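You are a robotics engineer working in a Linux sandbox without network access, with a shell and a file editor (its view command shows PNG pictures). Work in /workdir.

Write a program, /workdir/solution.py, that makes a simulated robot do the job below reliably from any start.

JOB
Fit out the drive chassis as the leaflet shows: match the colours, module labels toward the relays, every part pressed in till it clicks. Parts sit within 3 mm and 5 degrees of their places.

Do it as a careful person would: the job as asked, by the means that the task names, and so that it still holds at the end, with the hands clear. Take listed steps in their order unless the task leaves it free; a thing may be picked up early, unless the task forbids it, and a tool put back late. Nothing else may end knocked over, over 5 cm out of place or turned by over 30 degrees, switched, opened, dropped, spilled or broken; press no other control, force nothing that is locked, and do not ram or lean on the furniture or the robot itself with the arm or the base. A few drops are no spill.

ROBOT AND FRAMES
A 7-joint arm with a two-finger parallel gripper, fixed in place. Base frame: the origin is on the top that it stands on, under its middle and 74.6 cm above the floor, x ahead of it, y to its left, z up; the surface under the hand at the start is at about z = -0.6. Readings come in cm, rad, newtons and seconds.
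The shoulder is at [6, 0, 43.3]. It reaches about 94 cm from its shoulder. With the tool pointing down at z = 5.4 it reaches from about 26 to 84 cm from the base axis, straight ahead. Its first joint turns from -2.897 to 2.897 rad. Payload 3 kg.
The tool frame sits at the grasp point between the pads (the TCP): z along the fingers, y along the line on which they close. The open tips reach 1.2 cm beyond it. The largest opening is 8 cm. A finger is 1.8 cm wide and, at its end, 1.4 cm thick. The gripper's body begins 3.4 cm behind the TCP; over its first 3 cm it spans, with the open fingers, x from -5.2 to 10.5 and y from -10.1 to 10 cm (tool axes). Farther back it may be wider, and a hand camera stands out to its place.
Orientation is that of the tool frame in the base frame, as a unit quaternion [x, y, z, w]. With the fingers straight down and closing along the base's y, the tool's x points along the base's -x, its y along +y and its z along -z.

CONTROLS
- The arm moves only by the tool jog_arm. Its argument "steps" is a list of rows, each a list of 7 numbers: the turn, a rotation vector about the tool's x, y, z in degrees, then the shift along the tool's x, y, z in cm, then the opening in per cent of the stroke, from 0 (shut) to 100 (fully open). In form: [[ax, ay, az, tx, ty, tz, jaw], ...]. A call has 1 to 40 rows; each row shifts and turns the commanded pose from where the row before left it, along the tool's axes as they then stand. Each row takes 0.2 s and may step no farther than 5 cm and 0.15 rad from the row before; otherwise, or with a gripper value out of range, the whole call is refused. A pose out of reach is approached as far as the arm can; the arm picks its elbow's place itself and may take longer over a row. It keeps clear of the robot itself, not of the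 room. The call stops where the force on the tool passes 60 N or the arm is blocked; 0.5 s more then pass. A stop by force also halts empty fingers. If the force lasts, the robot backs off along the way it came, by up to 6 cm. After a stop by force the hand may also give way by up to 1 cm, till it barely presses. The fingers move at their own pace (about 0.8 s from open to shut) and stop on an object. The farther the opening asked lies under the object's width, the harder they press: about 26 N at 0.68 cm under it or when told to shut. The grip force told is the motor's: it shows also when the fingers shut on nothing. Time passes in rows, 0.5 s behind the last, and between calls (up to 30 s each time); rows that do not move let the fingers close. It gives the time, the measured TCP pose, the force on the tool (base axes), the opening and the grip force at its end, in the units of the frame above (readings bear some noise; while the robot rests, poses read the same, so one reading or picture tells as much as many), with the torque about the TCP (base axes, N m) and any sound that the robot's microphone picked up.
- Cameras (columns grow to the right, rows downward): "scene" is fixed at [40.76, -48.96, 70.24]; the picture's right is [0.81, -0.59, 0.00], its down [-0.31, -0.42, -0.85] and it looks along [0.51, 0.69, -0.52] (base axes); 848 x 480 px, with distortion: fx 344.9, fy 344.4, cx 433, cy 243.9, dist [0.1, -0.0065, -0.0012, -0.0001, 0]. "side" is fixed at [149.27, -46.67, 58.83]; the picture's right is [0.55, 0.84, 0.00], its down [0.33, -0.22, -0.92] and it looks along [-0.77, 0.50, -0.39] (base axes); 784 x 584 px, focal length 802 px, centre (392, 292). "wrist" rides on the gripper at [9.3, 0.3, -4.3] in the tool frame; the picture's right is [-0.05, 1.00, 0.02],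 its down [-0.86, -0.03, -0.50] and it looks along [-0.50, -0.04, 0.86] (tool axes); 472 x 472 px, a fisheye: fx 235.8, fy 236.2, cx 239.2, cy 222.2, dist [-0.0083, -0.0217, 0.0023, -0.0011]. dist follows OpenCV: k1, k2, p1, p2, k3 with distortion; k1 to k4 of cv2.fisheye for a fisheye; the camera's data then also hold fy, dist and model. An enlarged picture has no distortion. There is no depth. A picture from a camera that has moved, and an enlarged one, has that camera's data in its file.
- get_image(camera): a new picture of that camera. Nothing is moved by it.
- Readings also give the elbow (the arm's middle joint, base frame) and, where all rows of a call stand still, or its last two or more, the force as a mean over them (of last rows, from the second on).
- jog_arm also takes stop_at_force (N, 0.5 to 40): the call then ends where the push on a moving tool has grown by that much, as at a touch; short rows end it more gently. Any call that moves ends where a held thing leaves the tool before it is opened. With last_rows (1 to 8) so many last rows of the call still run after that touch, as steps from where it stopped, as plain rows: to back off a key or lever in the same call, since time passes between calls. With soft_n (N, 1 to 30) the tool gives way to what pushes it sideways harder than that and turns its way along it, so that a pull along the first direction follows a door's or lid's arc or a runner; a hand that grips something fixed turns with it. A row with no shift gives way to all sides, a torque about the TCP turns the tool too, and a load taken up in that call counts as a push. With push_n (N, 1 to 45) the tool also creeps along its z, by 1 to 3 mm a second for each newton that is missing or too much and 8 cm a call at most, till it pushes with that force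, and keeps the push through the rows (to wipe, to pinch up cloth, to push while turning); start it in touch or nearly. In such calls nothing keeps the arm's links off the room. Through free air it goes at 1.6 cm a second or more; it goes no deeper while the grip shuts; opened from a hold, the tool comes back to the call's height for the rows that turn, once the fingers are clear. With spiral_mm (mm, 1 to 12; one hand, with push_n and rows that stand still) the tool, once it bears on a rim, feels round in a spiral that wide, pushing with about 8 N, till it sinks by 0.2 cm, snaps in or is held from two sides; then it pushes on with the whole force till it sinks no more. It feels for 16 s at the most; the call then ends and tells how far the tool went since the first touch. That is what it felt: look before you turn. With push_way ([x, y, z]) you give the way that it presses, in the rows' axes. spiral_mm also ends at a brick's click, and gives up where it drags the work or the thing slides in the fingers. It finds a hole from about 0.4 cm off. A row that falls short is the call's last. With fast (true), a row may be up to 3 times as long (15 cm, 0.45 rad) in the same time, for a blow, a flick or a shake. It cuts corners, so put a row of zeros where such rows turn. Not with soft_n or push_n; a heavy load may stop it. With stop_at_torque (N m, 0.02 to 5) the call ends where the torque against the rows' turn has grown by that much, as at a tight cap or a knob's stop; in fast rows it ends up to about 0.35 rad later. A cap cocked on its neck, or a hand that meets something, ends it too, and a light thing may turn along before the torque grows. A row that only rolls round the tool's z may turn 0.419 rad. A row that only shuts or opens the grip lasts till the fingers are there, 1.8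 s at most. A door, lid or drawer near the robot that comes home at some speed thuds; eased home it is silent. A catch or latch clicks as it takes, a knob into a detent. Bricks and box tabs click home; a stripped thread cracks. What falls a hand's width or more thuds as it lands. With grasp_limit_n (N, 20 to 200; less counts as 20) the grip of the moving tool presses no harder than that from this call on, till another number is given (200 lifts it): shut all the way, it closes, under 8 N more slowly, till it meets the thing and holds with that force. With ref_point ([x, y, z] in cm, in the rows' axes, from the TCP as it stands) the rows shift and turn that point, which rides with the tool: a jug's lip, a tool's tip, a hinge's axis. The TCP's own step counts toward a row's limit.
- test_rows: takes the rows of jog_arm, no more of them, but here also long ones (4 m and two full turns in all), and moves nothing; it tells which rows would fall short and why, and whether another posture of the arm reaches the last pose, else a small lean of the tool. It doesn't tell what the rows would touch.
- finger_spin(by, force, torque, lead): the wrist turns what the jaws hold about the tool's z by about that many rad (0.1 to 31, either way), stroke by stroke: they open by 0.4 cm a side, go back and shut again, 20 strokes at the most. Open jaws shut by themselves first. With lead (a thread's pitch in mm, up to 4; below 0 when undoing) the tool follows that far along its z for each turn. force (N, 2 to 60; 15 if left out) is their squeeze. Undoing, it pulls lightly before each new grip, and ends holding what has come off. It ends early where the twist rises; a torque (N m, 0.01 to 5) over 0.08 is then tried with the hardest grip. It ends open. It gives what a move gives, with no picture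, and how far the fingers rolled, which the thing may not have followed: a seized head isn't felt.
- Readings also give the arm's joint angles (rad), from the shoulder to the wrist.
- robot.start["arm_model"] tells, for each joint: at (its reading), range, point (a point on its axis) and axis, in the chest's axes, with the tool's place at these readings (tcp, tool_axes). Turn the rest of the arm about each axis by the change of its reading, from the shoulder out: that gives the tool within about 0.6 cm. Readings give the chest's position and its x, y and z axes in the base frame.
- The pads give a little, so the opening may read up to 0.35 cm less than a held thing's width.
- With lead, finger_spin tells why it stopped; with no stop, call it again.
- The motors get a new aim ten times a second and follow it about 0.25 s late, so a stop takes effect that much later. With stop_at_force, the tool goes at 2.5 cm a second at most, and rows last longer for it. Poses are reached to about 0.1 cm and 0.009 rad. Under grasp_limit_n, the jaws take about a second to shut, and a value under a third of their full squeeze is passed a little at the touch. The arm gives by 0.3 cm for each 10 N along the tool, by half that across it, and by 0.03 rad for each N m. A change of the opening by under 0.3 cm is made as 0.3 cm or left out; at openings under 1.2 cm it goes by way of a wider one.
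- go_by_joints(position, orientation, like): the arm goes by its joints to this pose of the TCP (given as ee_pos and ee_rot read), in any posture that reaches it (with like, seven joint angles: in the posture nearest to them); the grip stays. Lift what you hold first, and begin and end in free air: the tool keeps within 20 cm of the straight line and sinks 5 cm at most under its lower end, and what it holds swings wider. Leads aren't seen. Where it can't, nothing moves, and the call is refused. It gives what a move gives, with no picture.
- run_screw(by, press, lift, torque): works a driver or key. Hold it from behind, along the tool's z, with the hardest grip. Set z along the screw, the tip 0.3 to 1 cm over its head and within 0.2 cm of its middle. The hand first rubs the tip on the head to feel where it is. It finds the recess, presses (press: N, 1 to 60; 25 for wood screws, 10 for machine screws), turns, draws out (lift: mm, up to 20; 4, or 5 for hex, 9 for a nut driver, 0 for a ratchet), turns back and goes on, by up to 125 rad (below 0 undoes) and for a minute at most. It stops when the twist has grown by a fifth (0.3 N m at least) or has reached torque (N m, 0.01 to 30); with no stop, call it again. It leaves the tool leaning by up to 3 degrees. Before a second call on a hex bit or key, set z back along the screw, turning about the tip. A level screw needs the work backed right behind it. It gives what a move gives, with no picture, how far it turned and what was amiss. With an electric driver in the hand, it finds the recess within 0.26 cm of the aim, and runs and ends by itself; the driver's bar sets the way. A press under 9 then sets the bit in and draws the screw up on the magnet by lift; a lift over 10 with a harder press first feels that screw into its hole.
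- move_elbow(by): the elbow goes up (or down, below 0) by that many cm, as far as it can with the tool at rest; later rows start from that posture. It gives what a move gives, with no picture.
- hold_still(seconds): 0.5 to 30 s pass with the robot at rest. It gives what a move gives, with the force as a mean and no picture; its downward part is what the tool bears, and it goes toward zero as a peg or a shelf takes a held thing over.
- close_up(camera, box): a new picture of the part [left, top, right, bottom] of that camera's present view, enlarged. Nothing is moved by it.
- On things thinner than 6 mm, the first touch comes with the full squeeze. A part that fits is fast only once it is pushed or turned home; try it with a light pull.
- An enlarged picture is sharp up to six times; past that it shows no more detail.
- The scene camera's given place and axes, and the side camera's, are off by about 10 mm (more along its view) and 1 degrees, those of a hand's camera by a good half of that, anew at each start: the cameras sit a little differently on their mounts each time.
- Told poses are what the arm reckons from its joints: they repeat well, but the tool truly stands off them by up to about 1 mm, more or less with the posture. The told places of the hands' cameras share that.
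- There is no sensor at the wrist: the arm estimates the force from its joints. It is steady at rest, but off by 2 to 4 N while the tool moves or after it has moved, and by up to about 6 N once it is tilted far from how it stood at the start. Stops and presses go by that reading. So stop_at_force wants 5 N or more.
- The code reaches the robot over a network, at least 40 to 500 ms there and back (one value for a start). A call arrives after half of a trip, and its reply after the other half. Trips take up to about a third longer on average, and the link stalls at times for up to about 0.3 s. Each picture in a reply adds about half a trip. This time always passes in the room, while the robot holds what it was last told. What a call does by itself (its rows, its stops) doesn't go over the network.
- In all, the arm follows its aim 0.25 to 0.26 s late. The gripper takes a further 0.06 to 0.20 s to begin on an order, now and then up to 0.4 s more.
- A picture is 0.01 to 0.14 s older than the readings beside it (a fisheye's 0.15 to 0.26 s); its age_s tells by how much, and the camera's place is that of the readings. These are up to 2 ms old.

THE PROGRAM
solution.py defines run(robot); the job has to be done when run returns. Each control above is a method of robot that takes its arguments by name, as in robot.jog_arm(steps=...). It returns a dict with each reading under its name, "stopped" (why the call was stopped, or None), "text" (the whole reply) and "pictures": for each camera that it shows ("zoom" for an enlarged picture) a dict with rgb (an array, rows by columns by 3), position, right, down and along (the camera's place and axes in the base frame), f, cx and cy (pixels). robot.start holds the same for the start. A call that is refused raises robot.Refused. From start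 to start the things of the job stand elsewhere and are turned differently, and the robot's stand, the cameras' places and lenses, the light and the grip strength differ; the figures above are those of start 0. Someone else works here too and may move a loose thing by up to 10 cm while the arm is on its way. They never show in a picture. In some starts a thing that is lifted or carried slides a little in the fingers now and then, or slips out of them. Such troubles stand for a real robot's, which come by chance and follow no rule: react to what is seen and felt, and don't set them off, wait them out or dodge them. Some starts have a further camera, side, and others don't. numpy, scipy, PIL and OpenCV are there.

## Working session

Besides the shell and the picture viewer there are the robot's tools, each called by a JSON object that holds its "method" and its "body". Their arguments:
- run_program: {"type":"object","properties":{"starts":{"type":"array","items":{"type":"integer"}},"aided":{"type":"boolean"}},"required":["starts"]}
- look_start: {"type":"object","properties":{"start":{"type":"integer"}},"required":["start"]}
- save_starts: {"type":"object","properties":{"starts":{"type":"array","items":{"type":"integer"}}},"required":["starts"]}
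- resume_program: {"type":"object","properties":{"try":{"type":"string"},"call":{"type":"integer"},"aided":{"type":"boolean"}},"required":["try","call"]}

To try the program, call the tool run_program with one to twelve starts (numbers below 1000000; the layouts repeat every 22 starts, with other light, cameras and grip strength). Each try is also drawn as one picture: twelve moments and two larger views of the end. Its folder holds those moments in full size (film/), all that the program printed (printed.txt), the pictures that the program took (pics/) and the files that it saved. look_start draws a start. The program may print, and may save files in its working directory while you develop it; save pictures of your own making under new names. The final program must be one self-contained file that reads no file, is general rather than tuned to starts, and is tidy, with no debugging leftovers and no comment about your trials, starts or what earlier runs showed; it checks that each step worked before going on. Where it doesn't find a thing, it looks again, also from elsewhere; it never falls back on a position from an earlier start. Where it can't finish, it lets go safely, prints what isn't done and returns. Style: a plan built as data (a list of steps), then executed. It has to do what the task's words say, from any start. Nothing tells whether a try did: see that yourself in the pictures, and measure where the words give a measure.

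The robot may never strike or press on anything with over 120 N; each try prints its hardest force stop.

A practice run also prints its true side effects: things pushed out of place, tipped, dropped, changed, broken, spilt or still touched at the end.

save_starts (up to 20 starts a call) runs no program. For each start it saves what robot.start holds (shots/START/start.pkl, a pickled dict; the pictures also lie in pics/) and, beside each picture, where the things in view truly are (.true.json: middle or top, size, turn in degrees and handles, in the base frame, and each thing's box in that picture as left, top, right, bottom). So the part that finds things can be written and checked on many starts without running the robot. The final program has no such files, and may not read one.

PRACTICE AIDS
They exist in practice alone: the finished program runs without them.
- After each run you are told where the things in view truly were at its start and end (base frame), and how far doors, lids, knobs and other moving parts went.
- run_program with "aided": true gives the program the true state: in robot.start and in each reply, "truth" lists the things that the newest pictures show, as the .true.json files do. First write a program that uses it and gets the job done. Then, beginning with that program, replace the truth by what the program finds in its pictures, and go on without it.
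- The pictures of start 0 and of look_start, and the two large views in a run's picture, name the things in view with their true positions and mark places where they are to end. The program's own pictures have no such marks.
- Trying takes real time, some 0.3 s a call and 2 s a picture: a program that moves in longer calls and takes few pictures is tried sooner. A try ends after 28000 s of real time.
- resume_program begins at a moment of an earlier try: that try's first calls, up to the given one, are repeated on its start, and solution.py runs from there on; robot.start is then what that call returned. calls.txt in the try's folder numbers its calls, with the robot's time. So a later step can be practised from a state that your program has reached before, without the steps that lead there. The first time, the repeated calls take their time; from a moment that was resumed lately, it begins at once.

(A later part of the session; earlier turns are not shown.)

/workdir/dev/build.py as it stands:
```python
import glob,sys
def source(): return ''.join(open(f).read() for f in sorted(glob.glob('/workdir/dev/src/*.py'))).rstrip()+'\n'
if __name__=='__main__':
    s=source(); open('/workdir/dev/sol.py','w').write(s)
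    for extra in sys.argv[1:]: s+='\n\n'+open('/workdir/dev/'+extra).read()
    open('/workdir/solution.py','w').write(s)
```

```bash
cd /workdir/dev && cat src/50_fixtures.py src/60_parts.py
```

```text
# ---------------------------------------------------------------- finding the chassis, the trays and the leaflet

CELL = 0.5
MAP_CORNER = np.array([-30.0, -65.0])
MAP_CELLS = MAP_CORNER + CELL * np.stack(np.meshgrid(np.arange(270), np.arange(320)), -1)


@dataclass(eq=False)
class Thing:
    """A fixture, or a part with the thing that takes it and its place in that, at full size."""
    name: str
    kind: str
    colour: str = ""
    holder: "Thing" = None
    place: tuple = ()
    shape: Shape = None
    T: np.ndarray = None
    seated: bool = False

    def boxes(self):
        return self.shape.solids.moved(self.T)

    def poses_in(self, holder, place):
        """The part upright at this place of the holder, each way round that looks the same."""
        step = {"module": 360, "battery": 30}.get(self.kind, 180)
        return holder.T @ pose(with_up(Z, range(0, 360, step)), self.shape.scale * np.array(place))

    def seats(self):
        return self.poses_in(self.holder, self.place)


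def triangulate(views):
    """The correction of the camera's mount that makes the rays to matched features meet, and where they meet."""
    sift, features, pairs = cv2.SIFT_create(500), [], []
    for view in views:
        points, descriptors = sift.detectAndCompute(cv2.cvtColor(view.rgb, cv2.COLOR_RGB2GRAY), None)
        if len(points) > 5:
            features.append((view.told, view.rays(cv2.KeyPoint_convert(points) - 0.25) @ view.camera[:3, :3], descriptors))
    for (A, a, first), (B, b, second) in itertools.combinations(features, 2):
        if 5 < gap(A, B)[0] < 45:
            pairs += [((A, B), (a[m.queryIdx], b[m.trainIdx]))
                      for m, rival in cv2.BFMatcher().knnMatch(first, second, k=2) if m.distance < 0.7 * rival.distance]
    if len(pairs) < 30:
        raise Setback("the pictures have too little in common")
    cameras, rays = map(np.array, zip(*pairs))

    def meeting(step, chosen):
        C = cameras[chosen] @ nudged(np.eye(4), step)
        a, b = dot(C[..., :3, :3], rays[chosen][:, :, None]).transpose(1, 0, 2)
        across, baseline = np.cross(a, b), C[:, 1, :3, 3] - C[:, 0, :3, 3]
        depth = dot(np.cross(baseline, b), across) / (dot(across, across) + 1e-12)
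        return dot(unit(across), baseline), C[:, 0, :3, 3] + depth[:, None] * a

    step = np.zeros(6)
    for limit in (3, 1.2, 0.5, 0.25):
        chosen = np.abs(meeting(step, slice(None))[0]) < limit
        step = least_squares(lambda s: np.r_[np.arctan(meeting(s, chosen)[0] * 4 / limit), 100 * s[:3], 4 * s[3:]], step).x
    return nudged(np.eye(4), step), meeting(step, chosen)[1]


def locate_leaflet(points, table=-0.5):
    """Rough poses of the leaflet, from the features that lie on a plane with its slope."""
    points = points[(points[:, 2] > 3) & (points[:, 2] < 26)] - (table + LEAFLET_FACE[2, 3]) * Z
    if len(points) < 10:
        raise Setback("the leaflet isn't in the pictures")
    turns = turn(np.outer(np.arange(360) * DEG, Z))
    depths = turns @ LEAFLET_FACE[:3, 2] @ points.T
    tried = depths[:, ::len(points) // 30 + 1]
    on_face = np.abs(depths[:, None] - tried[:, :, None]) < 0.35
    best = np.unravel_index(on_face.sum(2).argmax(), tried.shape)
    axes = turns[best[0]]
    middle = np.percentile(points[on_face[best]] @ axes[:, 0], (3, 97)).mean()
    return [pose(axes, axes @ (middle + aside, tried[best] / LEAFLET_FACE[1, 2], table)) for aside in np.arange(-9, 10, 1.5)]


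def from_above(view, image, height, screens, backdrop=Boxes()):
    """The image laid on the map at this height, and how well each cell is seen: not behind screens or before a backdrop."""
    rays = np.dstack([MAP_CELLS, np.full(MAP_CELLS.shape[:2], height)]) - view.eye
    pixels = view.project(view.eye + rays)
    seen = view.shows(pixels, 3)
    seen[seen] = (((screens + view.hand.grown(0.15)).first_hit(view.eye, rays[seen]) > 1)
                  & np.isinf(backdrop.first_hit(view.eye, rays[seen])))
    return sample(image, pixels), seen * unit(-rays)[..., 2].clip(0) ** 2


def doubled_edges(image):
    """A colour image's edges as complex numbers of twice their angle and of a length under one."""
    doubled = ((np.gradient(image, axis=0) - 1j * np.gradient(image, axis=1)) ** 2).sum(2)
    return doubled / (np.abs(doubled) + 150)


def edge_map(views, height, screens):
    """The edges at this height, as far as the views agree on them."""
    total, weights = 0, 0.3
    for view in views:
        blur = max(0.4 * CELL * view.focal[0] / (view.eye[2] - height), 0.5)
        laid, weight = from_above(view, cv2.GaussianBlur(view.rgb.astype(np.float32), (0, 0), blur), height, screens)
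        weight = cv2.erode(weight, np.ones((3, 3)))
        total, weights = total + weight * doubled_edges(laid), weights + weight
    return total / weights


def peaks(response, count, apart):
    """Rows and columns of the highest local maxima of a map."""
    rows, columns = np.nonzero(response >= cv2.dilate(response, np.ones((2 * int(apart / CELL) + 1,) * 2)))
    best = np.argsort(-response[rows, columns])[:count]
    return list(zip(rows[best], columns[best]))


def locate(shape, views, screens, table=-0.5):
    """Searches the whole bench for a shape that stands level. Gives its likeliest rough poses."""
    lines = shape.lines[np.abs(shape.lines[:, 5]) < 0.1]
    layers = np.round(lines[:, 2] / 2)
    rows, columns = np.meshgrid(*map(np.fft.fftfreq, MAP_CELLS.shape[:2]), indexing="ij")
    smoothing = np.exp(-15 * (rows ** 2 + columns ** 2))
    spectra = {layer: smoothing * np.fft.fft2(edge_map(views, table + lines[layers == layer, 2].mean(), screens))
               for layer in np.unique(layers)}
    best, best_yaw = np.zeros((2,) + smoothing.shape)
    for yaw in np.arange(0, 360, 3) * DEG:
        cells = np.round(lines[:, :3] @ turn(Z * yaw).T / CELL).astype(int)
        doubled = ((lines[:, 3] + 1j * lines[:, 4]) * np.exp(1j * yaw)) ** 2
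        product = 0
        for layer, spectrum in spectra.items():
            template, chosen = np.zeros_like(spectrum), layers == layer
            np.add.at(template, (cells[chosen, 1], cells[chosen, 0]), doubled[chosen])
            product = product + spectrum * np.fft.fft2(template).conj()
        response = np.fft.ifft2(product).real
        best_yaw[response > best], best = yaw, np.maximum(best, response)
    return [pose(turn(Z * (best_yaw[cell] + flip)), (*MAP_CELLS[cell], table))
            for cell in peaks(best, 3, 3) for flip in (0, np.pi)]


def adjust(fixtures, views, reach):
    """Fits the fixtures' places, the table's height, the kit's size and the camera's mount together.

    Moves the fixtures; gives the factor on the kit's size and the change of the mount.
    """
    stiffness = np.r_[[3e3] * 3, [1.0] * 3, 1.0, 1.0, [1.0] * 3 * len(fixtures)]
    blocks = []
    for (i, thing), view in itertools.product(enumerate(fixtures), views):
        screens = sum((other.boxes() for other in fixtures if other is not thing), ROBOT_STAND)
        match = match_edges(thing.shape, thing.T, view, screens, reach)
        arms, n, axes = match.points @ thing.T[:3, :3].T, match.planes, view.camera[:3, :3]
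        J = np.zeros((len(n), len(stiffness)))
        J[:, :8] = np.c_[np.cross(n, arms + thing.T[:3, 3] - view.eye) @ axes, -n @ axes,
                         dot(arms, n) * (thing.kind != "leaflet"), n[:, 2]]
        J[:, 8 + 3 * i:11 + 3 * i] = np.c_[np.cross(arms, n)[:, 2], n[:, :2]]
        sharpness = min(1.0, view.resolution(thing.T[:3, 3]) / 18) ** 2 * (0.05 if thing.kind == "leaflet" else 1)
        blocks.append((J, match.misfit(thing.T), match.weight * match.strength * sharpness))
    J, misfit, trust = map(np.concatenate, zip(*blocks))
    step = np.zeros(len(stiffness))
    for _ in range(4):
        weighted = J.T * trust * robust(misfit + J @ step, 0.7 * reach)
        step = -np.linalg.solve(weighted @ J + np.diag(stiffness), weighted @ misfit)
    for thing, (yaw, x, y) in zip(fixtures, step[8:].reshape(-1, 3)):
        thing.T = nudged(thing.T, np.array([0, 0, yaw, x, y, step[7]]))
    return 1 + step[6], nudged(np.eye(4), step[:6])


# ---------------------------------------------------------------- finding the parts

TINTS = {
    "yellow": [(56, 0.35), (54, 0.55), (48, 0.75)],
    "orange": [(29, 0.37), (30, 0.55), (24, 0.75)],
    "red": [(357, 0.45), (2, 0.65), (5, 0.85)],
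    "teal": [(187, 0.46), (186, 0.6), (185, 0.78)],
    "blue": [(225, 0.66), (225, 0.8)],
    "purple": [(250, 0.58)],
    "neutral": [(0, 0.0), (207, 0.11), (212, 0.24)],
}


def chroma(hue, saturation):
    return saturation * np.exp(1j * DEG * hue)


class Palette:
    """Tells the parts' colours from each other and from the mat and the trays, by hue and saturation."""

    def __init__(self, white, mat, tray):
        self.white = 255 * white / white.mean()
        self.tints = {name: [chroma(*tint) for tint in tints] for name, tints in TINTS.items()}
        self.tints.update(mat=[self.split(mat)[0]], tray=[self.split(tray)[0]])

    def split(self, rgb):
        hsv = cv2.cvtColor((rgb / self.white).astype(np.float32).reshape(-1, 1, 3), cv2.COLOR_RGB2HSV).reshape(rgb.shape)
        return chroma(hsv[..., 0], hsv[..., 1]), hsv[..., 2]

    def likeness(self, colour, rgb):
        """From 0 to 1, how much the pixels look like the colour."""
        if not rgb.size:
            return np.zeros(rgb.shape[:-1])
        tint, value = self.split(rgb)
        away = {name: np.min([np.abs(tint - t) for t in tints], 0) for name, tints in self.tints.items()}
        own = away.pop(colour if colour in away else "neutral")
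        darkest = {"white": 0.4, "grey": 0.2, "blue": 0.22}.get(colour, 0.15)
        return np.clip(0.5 + 10 * (np.min(list(away.values()), 0) - own), 0, 1) * np.clip(2 * value / darkest - 1.5, 0, 1)


def colour_share(part, T, views, screens, palette):
    """The share of the part's visible body that has its colour in the views."""
    body = part.shape.skin[part.shape.paint == "body"]
    points, normals = apply(T, body[:, :3]), body[:, 3:] @ T[:3, :3].T
    screens, total, weights = screens + part.shape.solids.grown(-0.06).moved(T), 0, 1
    for view in views:
        pixels = view.project(points)
        weight = (dot(normals, unit(view.eye - points)).clip(0) * view.shows(pixels)
                  * ((screens + view.hand).first_hit(view.eye, points - view.eye) > 1))
        total, weights = total + weight @ palette.likeness(part.colour, sample(view.rgb, pixels)), weights + weight.sum()
    return total / weights


def directions(count):
    """Unit vectors spread evenly over the sphere."""
    z, angle = np.linspace(1, -1, count), 2.39996 * np.arange(count)
    return np.c_[np.sqrt(1 - z ** 2) * np.cos(angle), np.sqrt(1 - z ** 2) * np.sin(angle), z]


def orientations(kind, resting):
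    """Orientations to try: those on one of its faces, or all. Only a module has a front and a back."""
    ups = np.array([Z, -Z, X, Y, -X, -Y]) if resting else directions(110)
    ups = ups if kind == "module" else ups[ups[:, 0] + ups[:, 1] >= 0]
    return np.concatenate([with_up(up, np.arange(0, 360, 10 if resting else 15)) for up in ups])


ASPECTS = directions(150)


@cache
def aspects(shape):
    """For each direction of view, the weights of the shape's edge points and of its skin points."""
    inner, edges, skins = shape.solids.grown(-0.06), [], []
    for eye in 20 * ASPECTS:
        points, _, weight = shape.edges_from(eye)
        edges.append(~shape.fine * weight * (inner.first_hit(eye, points - eye) > 1))
        points, normals = shape.skin[:, :3], shape.skin[:, 3:]
        skins.append(dot(normals, unit(eye - points)).clip(0) * (inner.first_hit(eye, points - eye) > 1))
    return np.array(edges), np.array(skins)


def votes(shape, turns, centre, offsets, view, likeness):
    """How well the view's edges and colours speak for the shape, as orientations by offsets from the centre."""
    cell, side = 1.3 * shape.spacing, 56
    sight, distance = unit(view.eye - centre), np.linalg.norm(view.eye - centre)
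    axes = with_up(sight, [0])[0]
    ticks = (np.arange(side) - side // 2) * cell
    pixels = view.project(centre + ticks[None, :, None] * axes[0] + ticks[:, None, None] * axes[1])
    blur = 0.45 * cell * view.resolution(centre)
    laid = sample(cv2.GaussianBlur(view.rgb.astype(np.float32), (0, 0), blur), pixels)
    edges = doubled_edges(laid)
    layers = cv2.GaussianBlur(np.dstack([edges.real, edges.imag, 2 * likeness(laid) - 1]).astype(np.float32), (0, 0), 0.6)

    def cells(points):
        at = np.round(points[..., :2] * distance / (distance - points[..., 2:]) / cell).astype(int)
        return 3 * (at[..., 1] * side + at[..., 0])

    seen, count = axes @ turns, layers.size
    edge_weight, skin_weight = (weights[(seen[:, 2] @ ASPECTS.T).argmax(1)] for weights in aspects(shape))
    row, line = np.nonzero(edge_weight[:, ::2])
    at, along = (dot(seen[row], shape.lines[2 * line, None, k:k + 3]) for k in (0, 3))
    tangent = along[:, 0] + 1j * along[:, 1]
    doubled = edge_weight[row, 2 * line] * tangent ** 2 / (np.abs(tangent) + 1e-6)
    skin_weight = skin_weight * np.select([shape.paint == "body", shape.paint == "black"], [1, -0.5])
    skin_row, spot = np.nonzero(skin_weight)
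    columns = np.r_[cells(at), cells(at) + 1, cells(dot(seen[skin_row], shape.skin[spot, None, :3])) + 2]
    used, columns = np.unique(columns, return_inverse=True)
    templates = csr_matrix((np.r_[doubled.real, doubled.imag, skin_weight[skin_row, spot]].astype(np.float32),
                            (np.r_[row, row, skin_row], columns)), (len(turns), len(used)))
    shifts, back = np.unique(cells(offsets @ axes.T), return_inverse=True)
    return (templates @ layers.ravel()[(used[:, None] + shifts + 3 * (side + 1) * (side // 2)) % count])[:, back]


def rough_poses(shape, turns, centre, views, likeness, count):
    """The best few of these orientations, each at its best place near the centre."""
    offsets = 1.5 * shape.spacing * (np.indices((17, 17, 17)).reshape(3, -1).T - 8)
    offsets = offsets[np.linalg.norm(offsets, axis=1) < 13 * shape.spacing]
    score = sum(votes(shape, turns, centre, offsets, view, likeness) for view in views)
    best, found = score.max(1), []
    for _ in range(count):
        i = best.argmax()
        found.append(pose(turns[i], centre + offsets[score[i].argmax()]))
        best[dot(turns, turns[i]).sum(1) > 1 + 2 * np.cos(28 * DEG)] = -np.inf
    return found
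```

```bash
cd /workdir/dev && cat src/70_scene.py
```

```text
# ---------------------------------------------------------------- what is known of the bench

SURVEY = [(bearing, 46, 0, 25) for bearing in (-10, 22, 54, 86)] + [(bearing, 58, 180, 34) for bearing in (74, 44, 14, -16)]
WIDER_SURVEY = [(bearing, 44, 90, 10) for bearing in (-45, -10, 25, 60, 95, 120)]


def slab(top):
    return Boxes(pose(at=(0, 0, top - 20)), (300, 300, 20))


class Bench:
    """Finds the fixtures and chooses places to look from."""

    def __init__(self, arm):
        self.arm = arm
        self.scale = 0.965
        self.fixtures = [Thing(kind, kind, seated=True) for kind in ("leaflet", "chassis", *TRAY_SLOTS)]
        self.leaflet, self.chassis, *self.trays = self.fixtures
        self.parts = []
        self.overview = []
        self.palette = None
        self.maps = {}
        self.from_edge = None
        self.resize(1.0)

    @property
    def table(self):
        return self.chassis.T[2, 3]

    def resize(self, factor):
        self.scale *= factor
        self.leaflet.shape, self.chassis.shape = leaflet_shape(), chassis_shape(self.scale)
        for tray in self.trays:
            tray.shape = tray_shape(self.scale, tray.kind)

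    def things(self, *left_out):
        return sum((thing.boxes() for thing in self.fixtures + self.parts
                    if thing.T is not None and thing not in left_out), ROBOT_STAND)

    def obstacles(self, *left_out):
        return self.things(*left_out) + slab(self.table)

    def planned(self):
        """The room that the modules take up once they and their plugs are in."""
        block = Shape(self.scale, 1.0)
        block.solid(2 * MODULE_X[-1] + 2.6, span(MODULE_Y, 6.4), (0, 8.0))
        block.solid(2 * MODULE_X[-1] + 1.6, span(MODULE_Y + PLUG_ON_MODULE[1], 3.2), (0, 9.9))
        return block.solids.moved(self.chassis.T)

    def sweep(self, stations):
        """Pictures of the whole bench from high above it."""
        arm, views = self.arm, []
        foot = arm.model.shoulder * (1, 1, 0)
        known = all(thing.T is not None for thing in self.fixtures)
        obstacles = self.things() + slab(self.table + 10) if known else ROBOT_STAND + slab(29)
        for bearing, radius, yaw, pitch in stations:
            way = heading(bearing * DEG)
            eye = foot + radius * way + 52 * Z
            if arm.travel(arm.with_camera_at(eye, arm.facing_down(eye, yaw, pitch)), obstacles):
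                arm.settle()
                views += [arm.wide_view(), arm.close_view(foot + 40 * way, 20), arm.close_view(foot + 70 * way, 25)]
        return views

    def set_mount(self, error, views):
        self.arm.mount_error = error
        for view in views:
            view.camera = view.told @ error

    def search_fixtures(self, views, features):
        def fits(thing, guesses):
            return [fit_pose(thing.shape, T, views, self.things(), (1.0, 0.7, 0.5), LEVEL) for T in guesses]

        def merit(choice):
            overlaps = sum(gap(A, B)[0] < 15 for (A, _), (B, _) in itertools.combinations(choice, 2))
            return sum(agreement for _, agreement in choice) - overlaps

        for thing in self.fixtures:
            thing.T = None
        self.leaflet.T = max(fits(self.leaflet, locate_leaflet(features)), key=lambda fit: fit[1])[0]
        options = [fits(thing, locate(thing.shape, views, self.things())) for thing in self.fixtures[1:]]
        for thing, (T, _) in zip(self.fixtures[1:], max(itertools.product(*options), key=merit)):
            thing.T = T

    def place_fixtures(self, views):
        """Calibrates the camera on the views and finds the fixtures in them. Tells whether all are there."""
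        error, features = triangulate(views)
        self.set_mount(error, views)
        self.search_fixtures(views, features)
        for thing in self.fixtures:
            thing.T[2, 3] = self.trays[0].T[2, 3]
        for reach in (0.5, 0.4, 0.3, 0.25, 0.2, 0.15, 0.1, 0.08):
            factor, change = adjust(self.fixtures, views, reach)
            self.resize(factor)
            self.set_mount(self.arm.mount_error @ change, views)
        return all(self.agreement(thing, views) > 0.7 for thing in self.fixtures)

    def agreement(self, thing, views):
        return fit_pose(thing.shape, thing.T, views, self.things(thing), (0.5,), LEVEL)[1]

    def find_fixtures(self):
        self.arm.jog(shifted(self.arm.aim, Z * max(0, 42 - self.arm.tool[2, 3])), 4)
        for stations in (SURVEY, WIDER_SURVEY):
            self.overview += self.sweep(stations)
            if self.place_fixtures(self.overview) and self.place_fixtures(self.overview + self.chassis_views()):
                return
        raise Setback("the chassis, a tray or the leaflet wasn't found")

    def viewpoints(self, point, distance, leans):
        """Tool poses from which the camera sees the point, and the directions from the point to it."""
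        arm = self.arm
        sights = np.array([Z] + [unit(Z + slope * heading(angle * DEG)) for slope in (0.35, 0.7) for angle in range(0, 360, 30)])
        rivals = [part for part in self.parts if part.T is not None and np.linalg.norm(part.T[:3, 3] - point) < 1.5]
        sights = sights[self.things(*rivals).first_hit(point, sights) > distance]
        axes = np.array([arm.facing_down(point, yaw, *lean) for yaw in range(0, 360, 45) for lean in leans])
        sight, axis = (index.ravel() for index in np.indices((len(sights), len(axes))))
        looking = -(sights[sight, None] @ axes[axis])[:, 0]
        clear = (looking @ arm.mount[:3, 2] > np.cos(33 * DEG)) & (looking[:, 0] > -0.55)
        return arm.with_camera_at(point + distance * sights[sight[clear]], axes[axis[clear]]), sights[sight[clear]]

    def visit(self, tools, costs):
        """Takes the arm to the cheapest of these poses above the work that it can reach. Gives its index."""
        arm, obstacles = self.arm, self.things() + slab(self.table + 8)
        roomy = np.flatnonzero(room_for(hand_boxes(arm.width) + arm.load, tools, obstacles).min(1) > 1.5)
        order = roomy[np.argsort(costs[roomy])]
        for chosen in np.split(order, range(40, len(order), 40)) if len(order) else ():
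            postures, strain = arm.model.postures(tools[chosen], obstacles, arm.joints)
            for i in np.argsort(costs[chosen] + strain)[:min(3, np.isfinite(strain).sum())]:
                if arm.travel(tools[chosen[i]], obstacles, postures[i]):
                    arm.settle()
                    return chosen[i]
        raise Setback("there is no place to look from")

    def chassis_views(self):
        """Looks at the chassis with the hand turned and leant in many ways, which fixes the camera's mount."""
        middle = apply(self.chassis.T, 5 * Z)
        tools, _ = self.viewpoints(middle, 21, [(0, 0), (-30, 0), (40, 0), (0, 35), (0, -35)])
        costs, views = np.zeros(len(tools)), []
        for _ in range(8):
            axes = tools[self.visit(tools, costs), :3, :3]
            costs += 4 * np.exp(dot(tools[:, :3, :3], axes).sum(1) - 3)
            views.append(self.arm.close_view(apply(self.chassis.T, 2 * Z), 11))
        return views

    def look_round(self, point, radius):
        """Yields close pictures of a place: from above, then from well separated directions."""
        arm = self.arm
        tools, sights = self.viewpoints(point, 20, [(0, 0), (-25, 0), (25, 0), (45, 0)])
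        costs = 0.3 * (3 - dot(tools[:, :3, :3], arm.tool[:3, :3]).sum(1)) + 3 * (1 + tools[:, 2, 2])
        for steepness in itertools.chain([-20], itertools.repeat(3)):
            sight = sights[self.visit(tools, costs + steepness * sights[:, 2])]
            costs += 8 * np.exp(8 * (sights @ sight - 1))
            yield arm.close_view(point, radius)

    def colours_at(self, points, screens):
        """What the overview shows at these points, wherever it sees them."""
        found = []
        for view in self.overview:
            pixels = view.project(points)
            seen = view.shows(pixels) & ((screens + view.hand).first_hit(view.eye, points - view.eye) > 0.995)
            found.append(sample(view.rgb, pixels[seen]))
        return np.concatenate(found)

    def learn_palette(self):
        grid = np.array(list(itertools.product(np.arange(-20, 21), np.arange(-14, 15), [0])))
        paper = self.colours_at(apply(self.leaflet.T @ LEAFLET_FACE, grid + 15 * Y), self.things())
        paper = paper[(paper.min(1) > np.median(paper.min(1))) & (paper.max(1) < 250)]
        mat = self.colours_at(apply(self.chassis.T, 1.5 * grid), self.things())
        tray = self.colours_at(apply(self.trays[0].T, 0.4 * grid + TRAY_TOP * Z), self.things())
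        self.palette = Palette(*(np.median(colours, 0) for colours in (paper, mat, tray)))

    def map_colours(self, views):
        """Lays the views on the map at the heights that parts reach to, leaving out the leaflet."""
        screens = ROBOT_STAND + self.trays[0].boxes() + self.trays[1].boxes()
        self.maps = {height: [] for height in (1.3, 2.4, 3.6, 4.8, 6.4)}
        for view, (height, layers) in itertools.product(views, self.maps.items()):
            laid, weight = from_above(view, view.rgb, self.table + height, screens, self.leaflet.boxes().grown(0.3))
            seen = weight > 0.3
            layers.append((seen, laid[seen], weight[seen] ** 2 * (1 if view.fisheye is None else 0.3)))

    def colour_map(self, colour, height):
        """How much of the colour each cell of the map shows, and whether it was seen."""
        total, weights = np.zeros((2,) + MAP_CELLS.shape[:2])
        for seen, rgb, weight in self.maps[height]:
            total[seen] += weight * self.palette.likeness(colour, rgb)
            weights[seen] += weight
        return total / (weights + 0.05), weights / (weights + 0.05)

    def spots(self, part, count):
        """Places that have a patch of the part's colour and size and no other part, the best first."""
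        size, heights = (1.7, (2.4, 6.4)) if part.kind == "module" else (0.6, (1.3, 2.4, 3.6, 4.8))
        found = []
        for height in heights:
            share, seen = self.colour_map(part.colour, height)
            middle, around, counted = (cv2.GaussianBlur(layer ** 2, (0, 0), times * size / CELL)
                                       for layer, times in ((share, 1), (share, 3), (seen, 3)))
            response = middle - 1.5 * around / (counted + 0.01)
            for cell in peaks(response, 30, 1.5):
                foot = np.array([*MAP_CELLS[cell], self.table])
                under = [thing for thing in self.fixtures if thing.boxes().distances(foot[None] + Z).min() < 0]
                middle = 0.6 * height if part.kind == "module" else 3.0 if under or height > 3 else 1.1
                found.append((response[cell] * (0.2 if self.chassis in under else 1), foot + middle * Z))
        taken, chosen = self.things(part, *self.fixtures).grown(0.3), []
        for response, point in sorted(found, key=lambda spot: -spot[0]):
            if (response > 0.002 and np.isinf(taken.first_hit(point + 60 * Z, -Z[None])[0])
                    and all(np.linalg.norm(point - other) > 1 + 2 * size for other in chosen)):
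                chosen.append(point)
        return chosen[:count]

    def fit_part(self, part, T, views, reaches=None, stiffness=FREE):
        """Fits the part from this pose. Gives its pose and a score from 0 to 1 by edges, colour and support."""
        screens = self.things(part).near(T[:3, 3], 30)
        reaches = reaches or (0.8, 0.55, 0.4, 0.25, 0.15, 0.1, 0.07)[0 if part.kind == "module" else 2:]
        sharpest = max(view.resolution(T[:3, 3]) for view in views)
        T, agreement = fit_pose(part.shape, T, views, screens, np.maximum(reaches, 1.5 / sharpest), stiffness)
        sunk = -room_for(part.shape.solids[:1], T, self.obstacles(*self.parts)).min()
        colour = colour_share(part, T, views, screens, self.palette)
        return T, agreement * min(1, colour / 0.5) * np.clip(1.25 - sunk, 0, 1)

    def recognise(self, part, point, views):
        """Searches the views for the part near the point, however it lies. Gives its pose and score."""
        best = pose(at=point), 0.0
        for resting in (True, False, True):
            if best[1] < 0.85:
                guesses = rough_poses(part.shape, orientations(part.kind, resting), best[0][:3, 3] if resting else point,
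                                      views, partial(self.palette.likeness, part.colour), 5)
                best = max([best] + [self.fit_part(part, T, views) for T in guesses], key=lambda fit: fit[1])
        return best

    def inspect(self, part, point):
        """Looks closely for the part near the point, and notes its pose. Tells whether it is there."""
        radius = np.linalg.norm(part.shape.high) + 2
        views = list(itertools.islice(sights := self.look_round(point, radius), 2))
        T, score = self.fit_part(part, part.T, views) if part.T is not None else (None, 0)
        if score < 0.85:
            T, score = self.recognise(part, point, views)
        if 0.3 < score < 0.85:
            T, score = self.recognise(part, T[:3, 3], views + [next(sights)])
        part.T = T if score > 0.7 else None
        return part.T is not None

    def find(self, part):
        """Finds the part where it was, else on the map, else on new maps from other places."""
        if part.T is not None and self.inspect(part, part.T[:3, 3]):
            return
        for stations, count in ((None, 3), (SURVEY, 5), (WIDER_SURVEY, 8)):
            if stations:
                self.map_colours(self.sweep(stations))
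            if any(self.inspect(part, point) for point in self.spots(part, count)):
                return
        raise Setback("it wasn't found")

    def find_parts(self):
        self.learn_palette()
        self.map_colours(self.overview)
        mat = cv2.erode((self.colour_map("mat", 1.3)[0] > 0.6).astype(np.uint8), np.ones((5, 5)))
        outline = max(cv2.findContours(mat, cv2.RETR_EXTERNAL, cv2.CHAIN_APPROX_SIMPLE)[0], key=cv2.contourArea)
        mat = cv2.fillConvexPoly(np.zeros_like(mat), cv2.convexHull(outline), 1)
        self.from_edge = CELL * cv2.distanceTransform(mat, cv2.DIST_L2, 5)
        shapes = {part.kind: part_shape(self.scale, part.kind) for part in self.parts}
        for part in self.parts:
            part.shape = shapes[part.kind]
        for part in sorted(self.parts, key=lambda part: (part.colour not in TINTS, -part.shape.high.prod())):
            self.find(part)
```

```bash
cd /workdir/dev && cat src/80_planning.py src/90_job.py; cat S.py t10.py
```

```text
# ---------------------------------------------------------------- choosing grips and places

PAD = np.array(list(itertools.product(np.linspace(-0.8, 0.8, 9), [0], np.linspace(-0.5, 1.1, 9))))
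PAD_MIDDLE, PAD_AREA = 0.3, 3.24
EXTRA_MOVE = 3.0


@dataclass
class Grips:
    """Ways to hold a part: tool poses in its frame, its width there, the opening to come with, and costs."""
    tools: np.ndarray
    widths: np.ndarray
    openings: np.ndarray
    square: np.ndarray
    costs: np.ndarray

    def __getitem__(self, chosen):
        return Grips(*(column[chosen] for column in vars(self).values()))

    def charged(self, extra):
        """These grips at a further cost, without those for which it is infinite."""
        return replace(self, costs=self.costs + extra)[np.isfinite(extra)]


def groups_of(rows):
    """The first of each kind of equal rows, and each row's kind."""
    _, first, kinds = np.unique(np.round(rows).astype(int), axis=0, return_index=True, return_inverse=True)
    return first, kinds


def grips_across(shape, axis, square):
    """Grips that close along this axis of the part, from all round it."""
    solids = shape.solids
    high, low = solids.reach(axis).max(), -solids.reach(-axis).max()
    step = 0.4 * np.sqrt(shape.high[2])
    across = np.arange(-5, 6) * 0.16 * (shape.high[0] + 0.5)
    along = np.arange(-3, 4) * step * (1.3 if shape.high[2] > 2.5 else 1)
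    if abs(axis[2]) > 0.1:
        middles = [x * X + y * np.cross(axis, X) for x in across for y in along[1::2]]
    elif axis[1]:
        middles = [x * X + z * Z for x in across for z in along[1:]]
    else:
        middles = [y * Y + z * Z for y in along[1::2] for z in along[1:]]
    first = with_up(axis, [0])[0, 0]
    axes = np.concatenate([turn(np.outer(np.arange(0, 360, 7.5 if square else 15) * DEG, axis))
                           @ np.column_stack([np.cross(way, first), way, first]) for way in (axis, -axis)])
    middles = np.array(middles)[:, None] + (high + low) / 2 * axis
    tools = pose(axes, middles - PAD_MIDDLE * axes[:, :, 2]).reshape(-1, 4, 4)
    tools = tools[room_for(hand_boxes(high - low)[6:], tools, solids).min(1) > 0.3]

    pads = (PAD @ tools[:, :3, :3].transpose(0, 2, 1) + tools[:, None, :3, 3]).reshape(-1, 3)
    area = PAD_AREA
    for way in (axis, -axis):
        faces = [solids[i] for i in np.flatnonzero(solids.reach(way) > solids.reach(way).max() - 0.17)]
        touched = [face.distances(pads + np.outer((face.poses[0, :3, 3] - pads) @ axis, axis))[0] < 0 for face in faces]
        area = np.minimum(area, PAD_AREA * np.any(touched, 0).reshape(len(tools), -1).mean(1))
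    lever = np.linalg.norm(tools[:, :3, 3] + PAD_MIDDLE * tools[:, :3, 2], axis=1)
    costs = 1.2 / (area + 1e-6) + 0.2 * lever + (5 if not square else 0.7 if axis[2] else 0)
    return tools[area > 0.2], high - low, costs[area > 0.2]


@cache
def grips_for(shape, kind):
    """Grips on a part's opposite faces, and slanted ones that only serve to fetch it from a tight place."""
    if kind == "battery":
        tools, width, costs = grips_across(shape, X, True)
        middle = np.abs(tools[:, 1, 3] + PAD_MIDDLE * tools[:, 1, 2]) < 0.1
        sets = [(spin @ tools[middle], width, costs[middle], True) for spin in pose(with_up(Z, range(0, 180, 30)))]
    else:
        axes = [(axis, True) for axis in (X, Y, Z)] + [(turn(X * angle * DEG) @ Y, False) for angle in (-67, -45, -22, 22, 45, 67)]
        sets = [(*grips_across(shape, axis, square), square) for axis, square in axes]
    tools, widths, costs, square = zip(*sets)
    counts = [len(c) for c in costs]
    widths = np.repeat(widths, counts)
    return Grips(np.concatenate(tools), widths, widths + 1.0, np.repeat(square, counts), np.concatenate(costs))[widths < 7.5]


def tightness(tools, openings, obstacles, boxes=slice(None)):
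    """A cost for how close the hand comes to the obstacles, infinite where it would touch them."""
    costs, fingers = np.zeros(len(tools)), (np.arange(len(hand_boxes(0).poses)) < 6)[boxes]
    for opening in np.unique(openings):
        chosen = openings == opening
        spare = room_for(hand_boxes(opening)[boxes], tools[chosen], obstacles, 1.6) - np.where(fingers, 0.08, 0.2)
        costs[chosen] = np.where(spare < 0, np.inf, 2 * np.exp(-spare.clip(0) / np.where(fingers, 0.12, 0.35))).max(1)
    return costs


@dataclass
class Goal:
    """Poses that a part may be put in, and what it costs to finish from each. A holder has a hole for it."""
    poses: np.ndarray
    costs: np.ndarray
    floor: float
    holder: Thing = None


@dataclass
class Move:
    cost: float
    grip: Grips
    T: np.ndarray
    holder: Thing


class Planner:
    """Plans the next move of a part: into its seat, else to stand it up, else to lay it where it can be stood up."""

    def __init__(self, bench, part):
        self.bench, self.part, self.model = bench, part, bench.arm.model
        self.things, self.table = bench.things(part), slab(bench.table)
        self.grips = grips_for(part.shape, part.kind)

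    def strain(self, tools):
        """The arm's cost for these tool poses; poses that are nearly the same share it."""
        if not len(tools):
            return np.zeros(0)
        first, kinds = groups_of(np.c_[20 * tools[:, :3, 1], 20 * tools[:, :3, 2]])
        typical = tools[first]
        typical[:, :3, 3] = [tools[kinds == kind, :3, 3].mean(0) for kind in range(len(first))]
        return self.model.postures(typical, self.things + self.table)[1][kinds]

    def picks(self, things):
        """The grips with which the part can be taken from where it is, among these things."""
        T, grips = self.part.T, self.grips
        grips = grips[grips.tools[:, :3, 2] @ T[2, :3] < -0.45]
        grips = grips.charged(tightness(T @ grips.tools, grips.openings, self.table))
        openings = np.minimum(grips.widths + np.array([[1.6], [0.9], [0.5]]), Arm.STROKE)
        costs = np.array([tightness(T @ grips.tools, opening + 0.1, things) + extra
                          for opening, extra in zip(openings, (0, 0.4, 1.5))])
        grips = replace(grips, openings=np.choose(costs.argmin(0), openings)).charged(costs.min(0))
        tools = T @ grips.tools
        return grips.charged(self.strain(tools) + 1 + tools[:, 2, 2])

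    def price(self, grips, goal):
        """The cost of each grip at each pose of the goal. Only the likelier grips are worked out."""
        prices = np.full((len(grips.costs), len(goal.poses)), np.inf)
        tools = goal.poses[0] @ grips.tools
        likely = np.flatnonzero(tools[:, 2, 2] < -0.45)
        tools, openings = tools[likely], grips.widths[likely] + 0.9
        floor = slab(goal.floor)
        overhanging = 1 + tightness(tools, openings, floor, slice(8)) + tightness(tools, openings, self.table)
        guess = grips.costs[likely] + np.minimum(tightness(tools, openings, floor), overhanging)
        kinds = groups_of(np.c_[20 * tools[:, :3, 1], 20 * tools[:, :3, 2]])[1]
        for kind in np.unique(kinds):
            guess[kinds == kind] += 0.3 * guess[kinds == kind].argsort().argsort()
        likely = likely[guess.argsort()[:min(400 // len(goal.poses), np.isfinite(guess).sum())]]

        tools = (goal.poses @ grips.tools[likely, None]).reshape(-1, 4, 4)
        costs = tightness(tools, np.repeat(grips.widths[likely] + 0.9, len(goal.poses)), self.things + self.table)
        costs[np.isfinite(costs)] += self.strain(tools[np.isfinite(costs)])
        prices[likely] = costs.reshape(-1, len(goal.poses)) + grips.costs[likely, None] + goal.costs
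        return prices

    def free_spots(self, count):
        """Roomy points on the mat and on the trays' tops, well within reach, and their costs."""
        bench, radius = self.bench, np.linalg.norm(self.part.shape.high[1:])
        cells = MAP_CELLS[::3, ::3][bench.from_edge[::3, ::3] > 10]
        points = np.c_[cells, np.full(len(cells), bench.table)]
        room = sum((thing.boxes() for thing in bench.trays), Boxes()).distances(points + Z).min(0) - radius
        for tray in bench.trays:
            local = apply(inverse(tray.T), points)[:, :2] / bench.scale
            slots = np.array(TRAY_SLOTS[tray.kind])
            from_slots = (np.abs(local[:, None] - slots[:, :2]) - slots[:, 2:] / 2).max(2).min(1)
            on_top = (np.abs(local) < np.array([10, 13]) - radius).all(1) & (from_slots > min(radius, 3))
            points[on_top, 2], room[on_top] = bench.table + tray.shape.high[2], np.inf
        others = bench.things(self.part, *bench.trays)
        room = np.minimum(room, others.distances(points + Z).min(0) - radius)
        tall = (others + bench.planned()).distances(points + 8 * Z).min(0)
        overhead = (ROBOT_STAND + bench.leaflet.boxes()).distances(points + 12 * Z).min(0)
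        costs = (((np.linalg.norm(cells - self.model.shoulder[:2], axis=1) - 55) / 13) ** 2
                 + 3 * np.exp(-tall / 7) + 4 * np.exp(-overhead / 12) + 4 * np.exp(-room / 2)
                 + 0.012 * np.linalg.norm(points - self.part.T[:3, 3], axis=1)
                 + 0.012 * np.linalg.norm(points - bench.chassis.T[:3, 3], axis=1) + np.where(room > 2.5, 0, np.inf))
        for _ in range(count):
            best = costs.argmin()
            if np.isfinite(costs[best]):
                yield points[best], costs[best]
                costs[np.linalg.norm(points - points[best], axis=1) < 9] = np.inf

    def rests(self, up):
        """Goals on free flat spots, with this direction of the part pointing up."""
        height, turns = self.part.shape.solids.reach(-up).max(), with_up(up, range(0, 360, 30))
        return [Goal(pose(turns, point + height * Z), np.full(len(turns), cost), point[2])
                for point, cost in self.free_spots(3)]

    def stands(self):
        """Goals in which the part stands. A fuse's blade is too thin for that without a slot."""
        if self.part.kind != "fuse":
            return self.rests(Z)
        bench, goals = self.bench, []
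        tray, others = bench.trays[1], bench.things(self.part, *bench.fixtures)
        for x, y, _, _ in FUSE_SLOTS:
            poses = self.part.poses_in(tray, (x, y, TRAY_TOP + SHOULDERS["fuse"]))
            if others.distances(poses[:1, :3, 3]).min() > 1.6:
                goals.append(Goal(poses, np.zeros(2), bench.table + tray.shape.high[2], tray))
        return goals

    def leading_to(self, goals, next_goals, grips):
        """The goals, charged with the cost of going on from them to the next goals by these grips."""
        if not goals or not next_goals:
            return []
        grips = grips[grips.tools[:, :3, 2] @ goals[0].poses[0, 2, :3] < -0.45]
        grips = grips[np.isfinite(tightness(goals[0].poses[0] @ grips.tools, grips.openings, slab(goals[0].floor)))]
        onward = np.min([self.price(grips, goal).min(1) for goal in next_goals], 0)
        grips = grips.charged(onward - grips.costs + EXTRA_MOVE)
        return [replace(goal, costs=self.price(grips, goal).min(0, initial=np.inf)) for goal in goals]

    def for_seating(self, grips):
        """The grips that can push the part home: from above, and best over its foot."""
        lean, aside = 1 + grips.tools[:, 2, 2], np.linalg.norm(grips.tools[:, :2, 3], axis=1)
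        endwise = np.abs(grips.tools[:, 1, 1]) * (self.part.kind != "battery")
        return grips.charged(np.where(grips.square & (lean < 0.16), 12 * lean + 0.6 * aside + endwise, np.inf))

    def stages(self, grips, seating):
        """Yields the grips and goals for one move, each stage a move farther from the seat than the last."""
        part, square = self.part, self.grips[self.grips.square]
        seat = part.seats() if part.holder.seated else part.poses_in(self.bench.chassis, np.add(part.holder.place, part.place))
        seat = [Goal(seat, np.zeros(len(seat)), self.bench.table, part.holder)]
        if seating:
            yield self.for_seating(grips), seat
        stands = self.leading_to(self.stands(), seat, self.for_seating(square))
        yield grips[grips.square], stands
        up = part.T[2, :3]
        yield grips, [goal for side in (X, -X) if side @ up > -0.5
                      for goal in self.leading_to(self.rests(side), stands, square)]
        face = max((X, -X, Y, -Y, Z, -Z), key=up.dot)
        yield grips, [replace(goal, costs=goal.costs + 10 * EXTRA_MOVE) for goal in self.rests(face)]

    def choose(self, grips, seating=True):
        """The best move with one of these grips, or None."""
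        best = None
        for usable, goals in self.stages(grips, seating) if len(grips.costs) else ():
            for goal in goals if len(usable.costs) else ():
                prices = self.price(usable, goal)
                grip, place = np.unravel_index(prices.argmin(), prices.shape)
                if prices[grip, place] < (best.cost if best else np.inf):
                    best = Move(prices[grip, place], usable[grip], goal.poses[place], goal.holder)
            if best and best.cost < min((goal.costs.min() for goal in goals), default=0) + grips.costs.min() + 2 * EXTRA_MOVE:
                break
        return best


# ---------------------------------------------------------------- the job

MODULE_COLOURS, FUSE_COLOURS = ("white", "orange", "yellow", "teal"), ("red", "blue")


def kit(chassis, module_colours, fuse_colours):
    """The parts in the leaflet's order."""
    modules = [Thing(f"{colour} module", "module", colour, chassis, (x, MODULE_Y, 4.8))
               for colour, x in zip(module_colours, MODULE_X)]
    return (modules
            + [Thing(f"{module.colour} plug", "plug", module.colour, module, PLUG_ON_MODULE) for module in modules]
            + [Thing(f"relay K{i}", "relay", "grey", chassis, (x, FRONT_Y, 3.78)) for i, x in enumerate(RELAY_X, 1)]
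            + [Thing(f"{colour} fuse", "fuse", colour, chassis, (x, FRONT_Y, 3.28)) for colour, x in zip(fuse_colours, FUSE_X)]
            + [Thing("battery", "battery", "purple", chassis, (BATTERY_X, FRONT_Y, 3.25))])
import build
open('/workdir/dev/sol.py','w').write(build.source())
from sol import *
import sol, pickle, time, glob, sys
from mont import montage
np.set_printoptions(precision=3,suppress=True,linewidth=200)
def draw(view,items,screens=Boxes(),up=1,col=(255,0,255)):
    im=cv2.resize(view.rgb[...,::-1].copy(),None,fx=up,fy=up,interpolation=cv2.INTER_CUBIC)
    for shape,T in items:
        m=match_edges(shape,T,view,screens,0.05)
        for u in (view.project(apply(T,m.points))+.5)*up-.5: cv2.circle(im,(int(u[0]*16),int(u[1]*16)),14,col,-1,cv2.LINE_AA,4)
    return im

def load_views(recs):
    vs=[]
    for d in recs:
        v=View.__new__(View); v.__dict__.update(d)
        if v.rgb.ndim<3: v.rgb=cv2.imdecode(v.rgb,1)
        h=hand_boxes(d['width']).moved(d['tool']); v.hand=Boxes(h.poses[:7],h.halves[:7]).grown(0.1); vs.append(v)
    return vs

RUNS={int(r.split('start')[1]):r for r in sorted(glob.glob('/workdir/runs/*')) if glob.glob(r+'/data.pkl')}
def data(k): return pickle.load(open(RUNS[k]+'/data.pkl','rb'))
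def true_table(d): return np.median([t['foot_top_z'][0] for t in d['truth'] if 'chassis' in t['name']])
def true_scale(d): return np.mean([t['size'][0]/24 for t in d['truth'] if t['name']=='drive chassis'])
class FakeArm: mount_error=np.eye(4)
def bench(k):
    d=data(k); b=Bench(FakeArm()); b.overview=load_views(d['survey']); b.cs=load_views(d.get('chassis',[]))
    b.close=[(x,load_views(v)) for x,v in d['parts']]; b.truth=d['truth']
    Ts,s,D=pickle.load(open(RUNS[k]+'/fix.pkl','rb')); b.resize(s/b.scale); b.set_mount(D,b.overview+b.cs+[v for _,vs in b.close for v in vs])
    for t,T in zip(b.fixtures,Ts): t.T=T
    return b
def kind_colour(n):
    k=[k for k in ('relay','module','plug','fuse','battery') if k in n][0]
    return k,{'relay':'grey','battery':'purple'}.get(k,n.split()[0])
def make_parts(b):
    sh={k:part_shape(b.scale,k) for k in ('module','plug','relay','fuse','battery')}; C=('white','orange','yellow','teal')
    L=[('module',c) for c in C]+[('plug',c) for c in C]+[('relay','grey')]*3+[('fuse','red'),('fuse','blue'),('battery','purple')]
    b.parts=[Thing(f'{c} {k}',k,c,sh[k]) for k,c in L]
def sym_gap(kind,A,B):
    if kind=='battery': return np.linalg.norm(A[:3,3]-B[:3,3]),np.degrees(np.arccos(min(1,A[:3,2]@B[:3,2])))
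    return min([gap(A,B)]+([gap(A@pose(turn(Z*np.pi)),B)] if kind!='module' else []),key=lambda g:g[1])
import truth
def planning_bench(k):
    b=bench(k); b.arm.model=Kinematics(truth.start(k%22)); b.learn_palette(); b.parts=kit(b.chassis,MODULE_COLOURS,FUSE_COLOURS)
    b.find=lambda p:None; b.find_parts()
    for p,T in zip(b.parts,pickle.load(open(RUNS[k]+'/parts.pkl','rb'))): p.T=T
    return b
def say(p,m):
    if m is None: return 'NONE'
    t=p.T@m.grip.tools; u=m.T@m.grip.tools; ax=abs(m.grip.tools[:3,1]); sg=lambda t:'%+d'%(np.degrees(np.arccos(-t[2,2]))*np.sign(t[2,0]))
    return f"{'xyz'[ax.argmax()] if m.grip.square else 'D'}{sg(t)}/{sg(u)}{'' if m.grip.openings-m.grip.widths>1.2 else '!' if m.grip.openings-m.grip.widths>.7 else '!!'}>{'seat' if m.holder is p.holder else 'slot' if m.holder else 'stand' if m.T[2,2]>.9 else 'lie'}:{m.cost:.0f}"
from S import *
from multiprocessing import Pool
def one(k):
    if not glob.glob(RUNS[k]+'/parts.pkl'): return
    b=planning_bench(k); t=time.time(); out=f'{k} '
    for p in b.parts:
        out+=f'| {p.kind[0].upper()} '
        for it in range(5):
            pl=Planner(b,p); m=pl.choose(pl.picks(pl.things)); out+=say(p,m)+' '
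            if m is None: break
            p.T=m.T
            if m.holder is p.holder: break
        p.T=p.seats()[0]; p.seated=True
    print(out.replace('x+0/+0>seat','S').replace('x-0/-0>seat','S'),round(time.time()-t),flush=True)
if __name__=='__main__': Pool(2).map(one,[int(a) for a in sys.argv[1:]] or list(RUNS),1)
```

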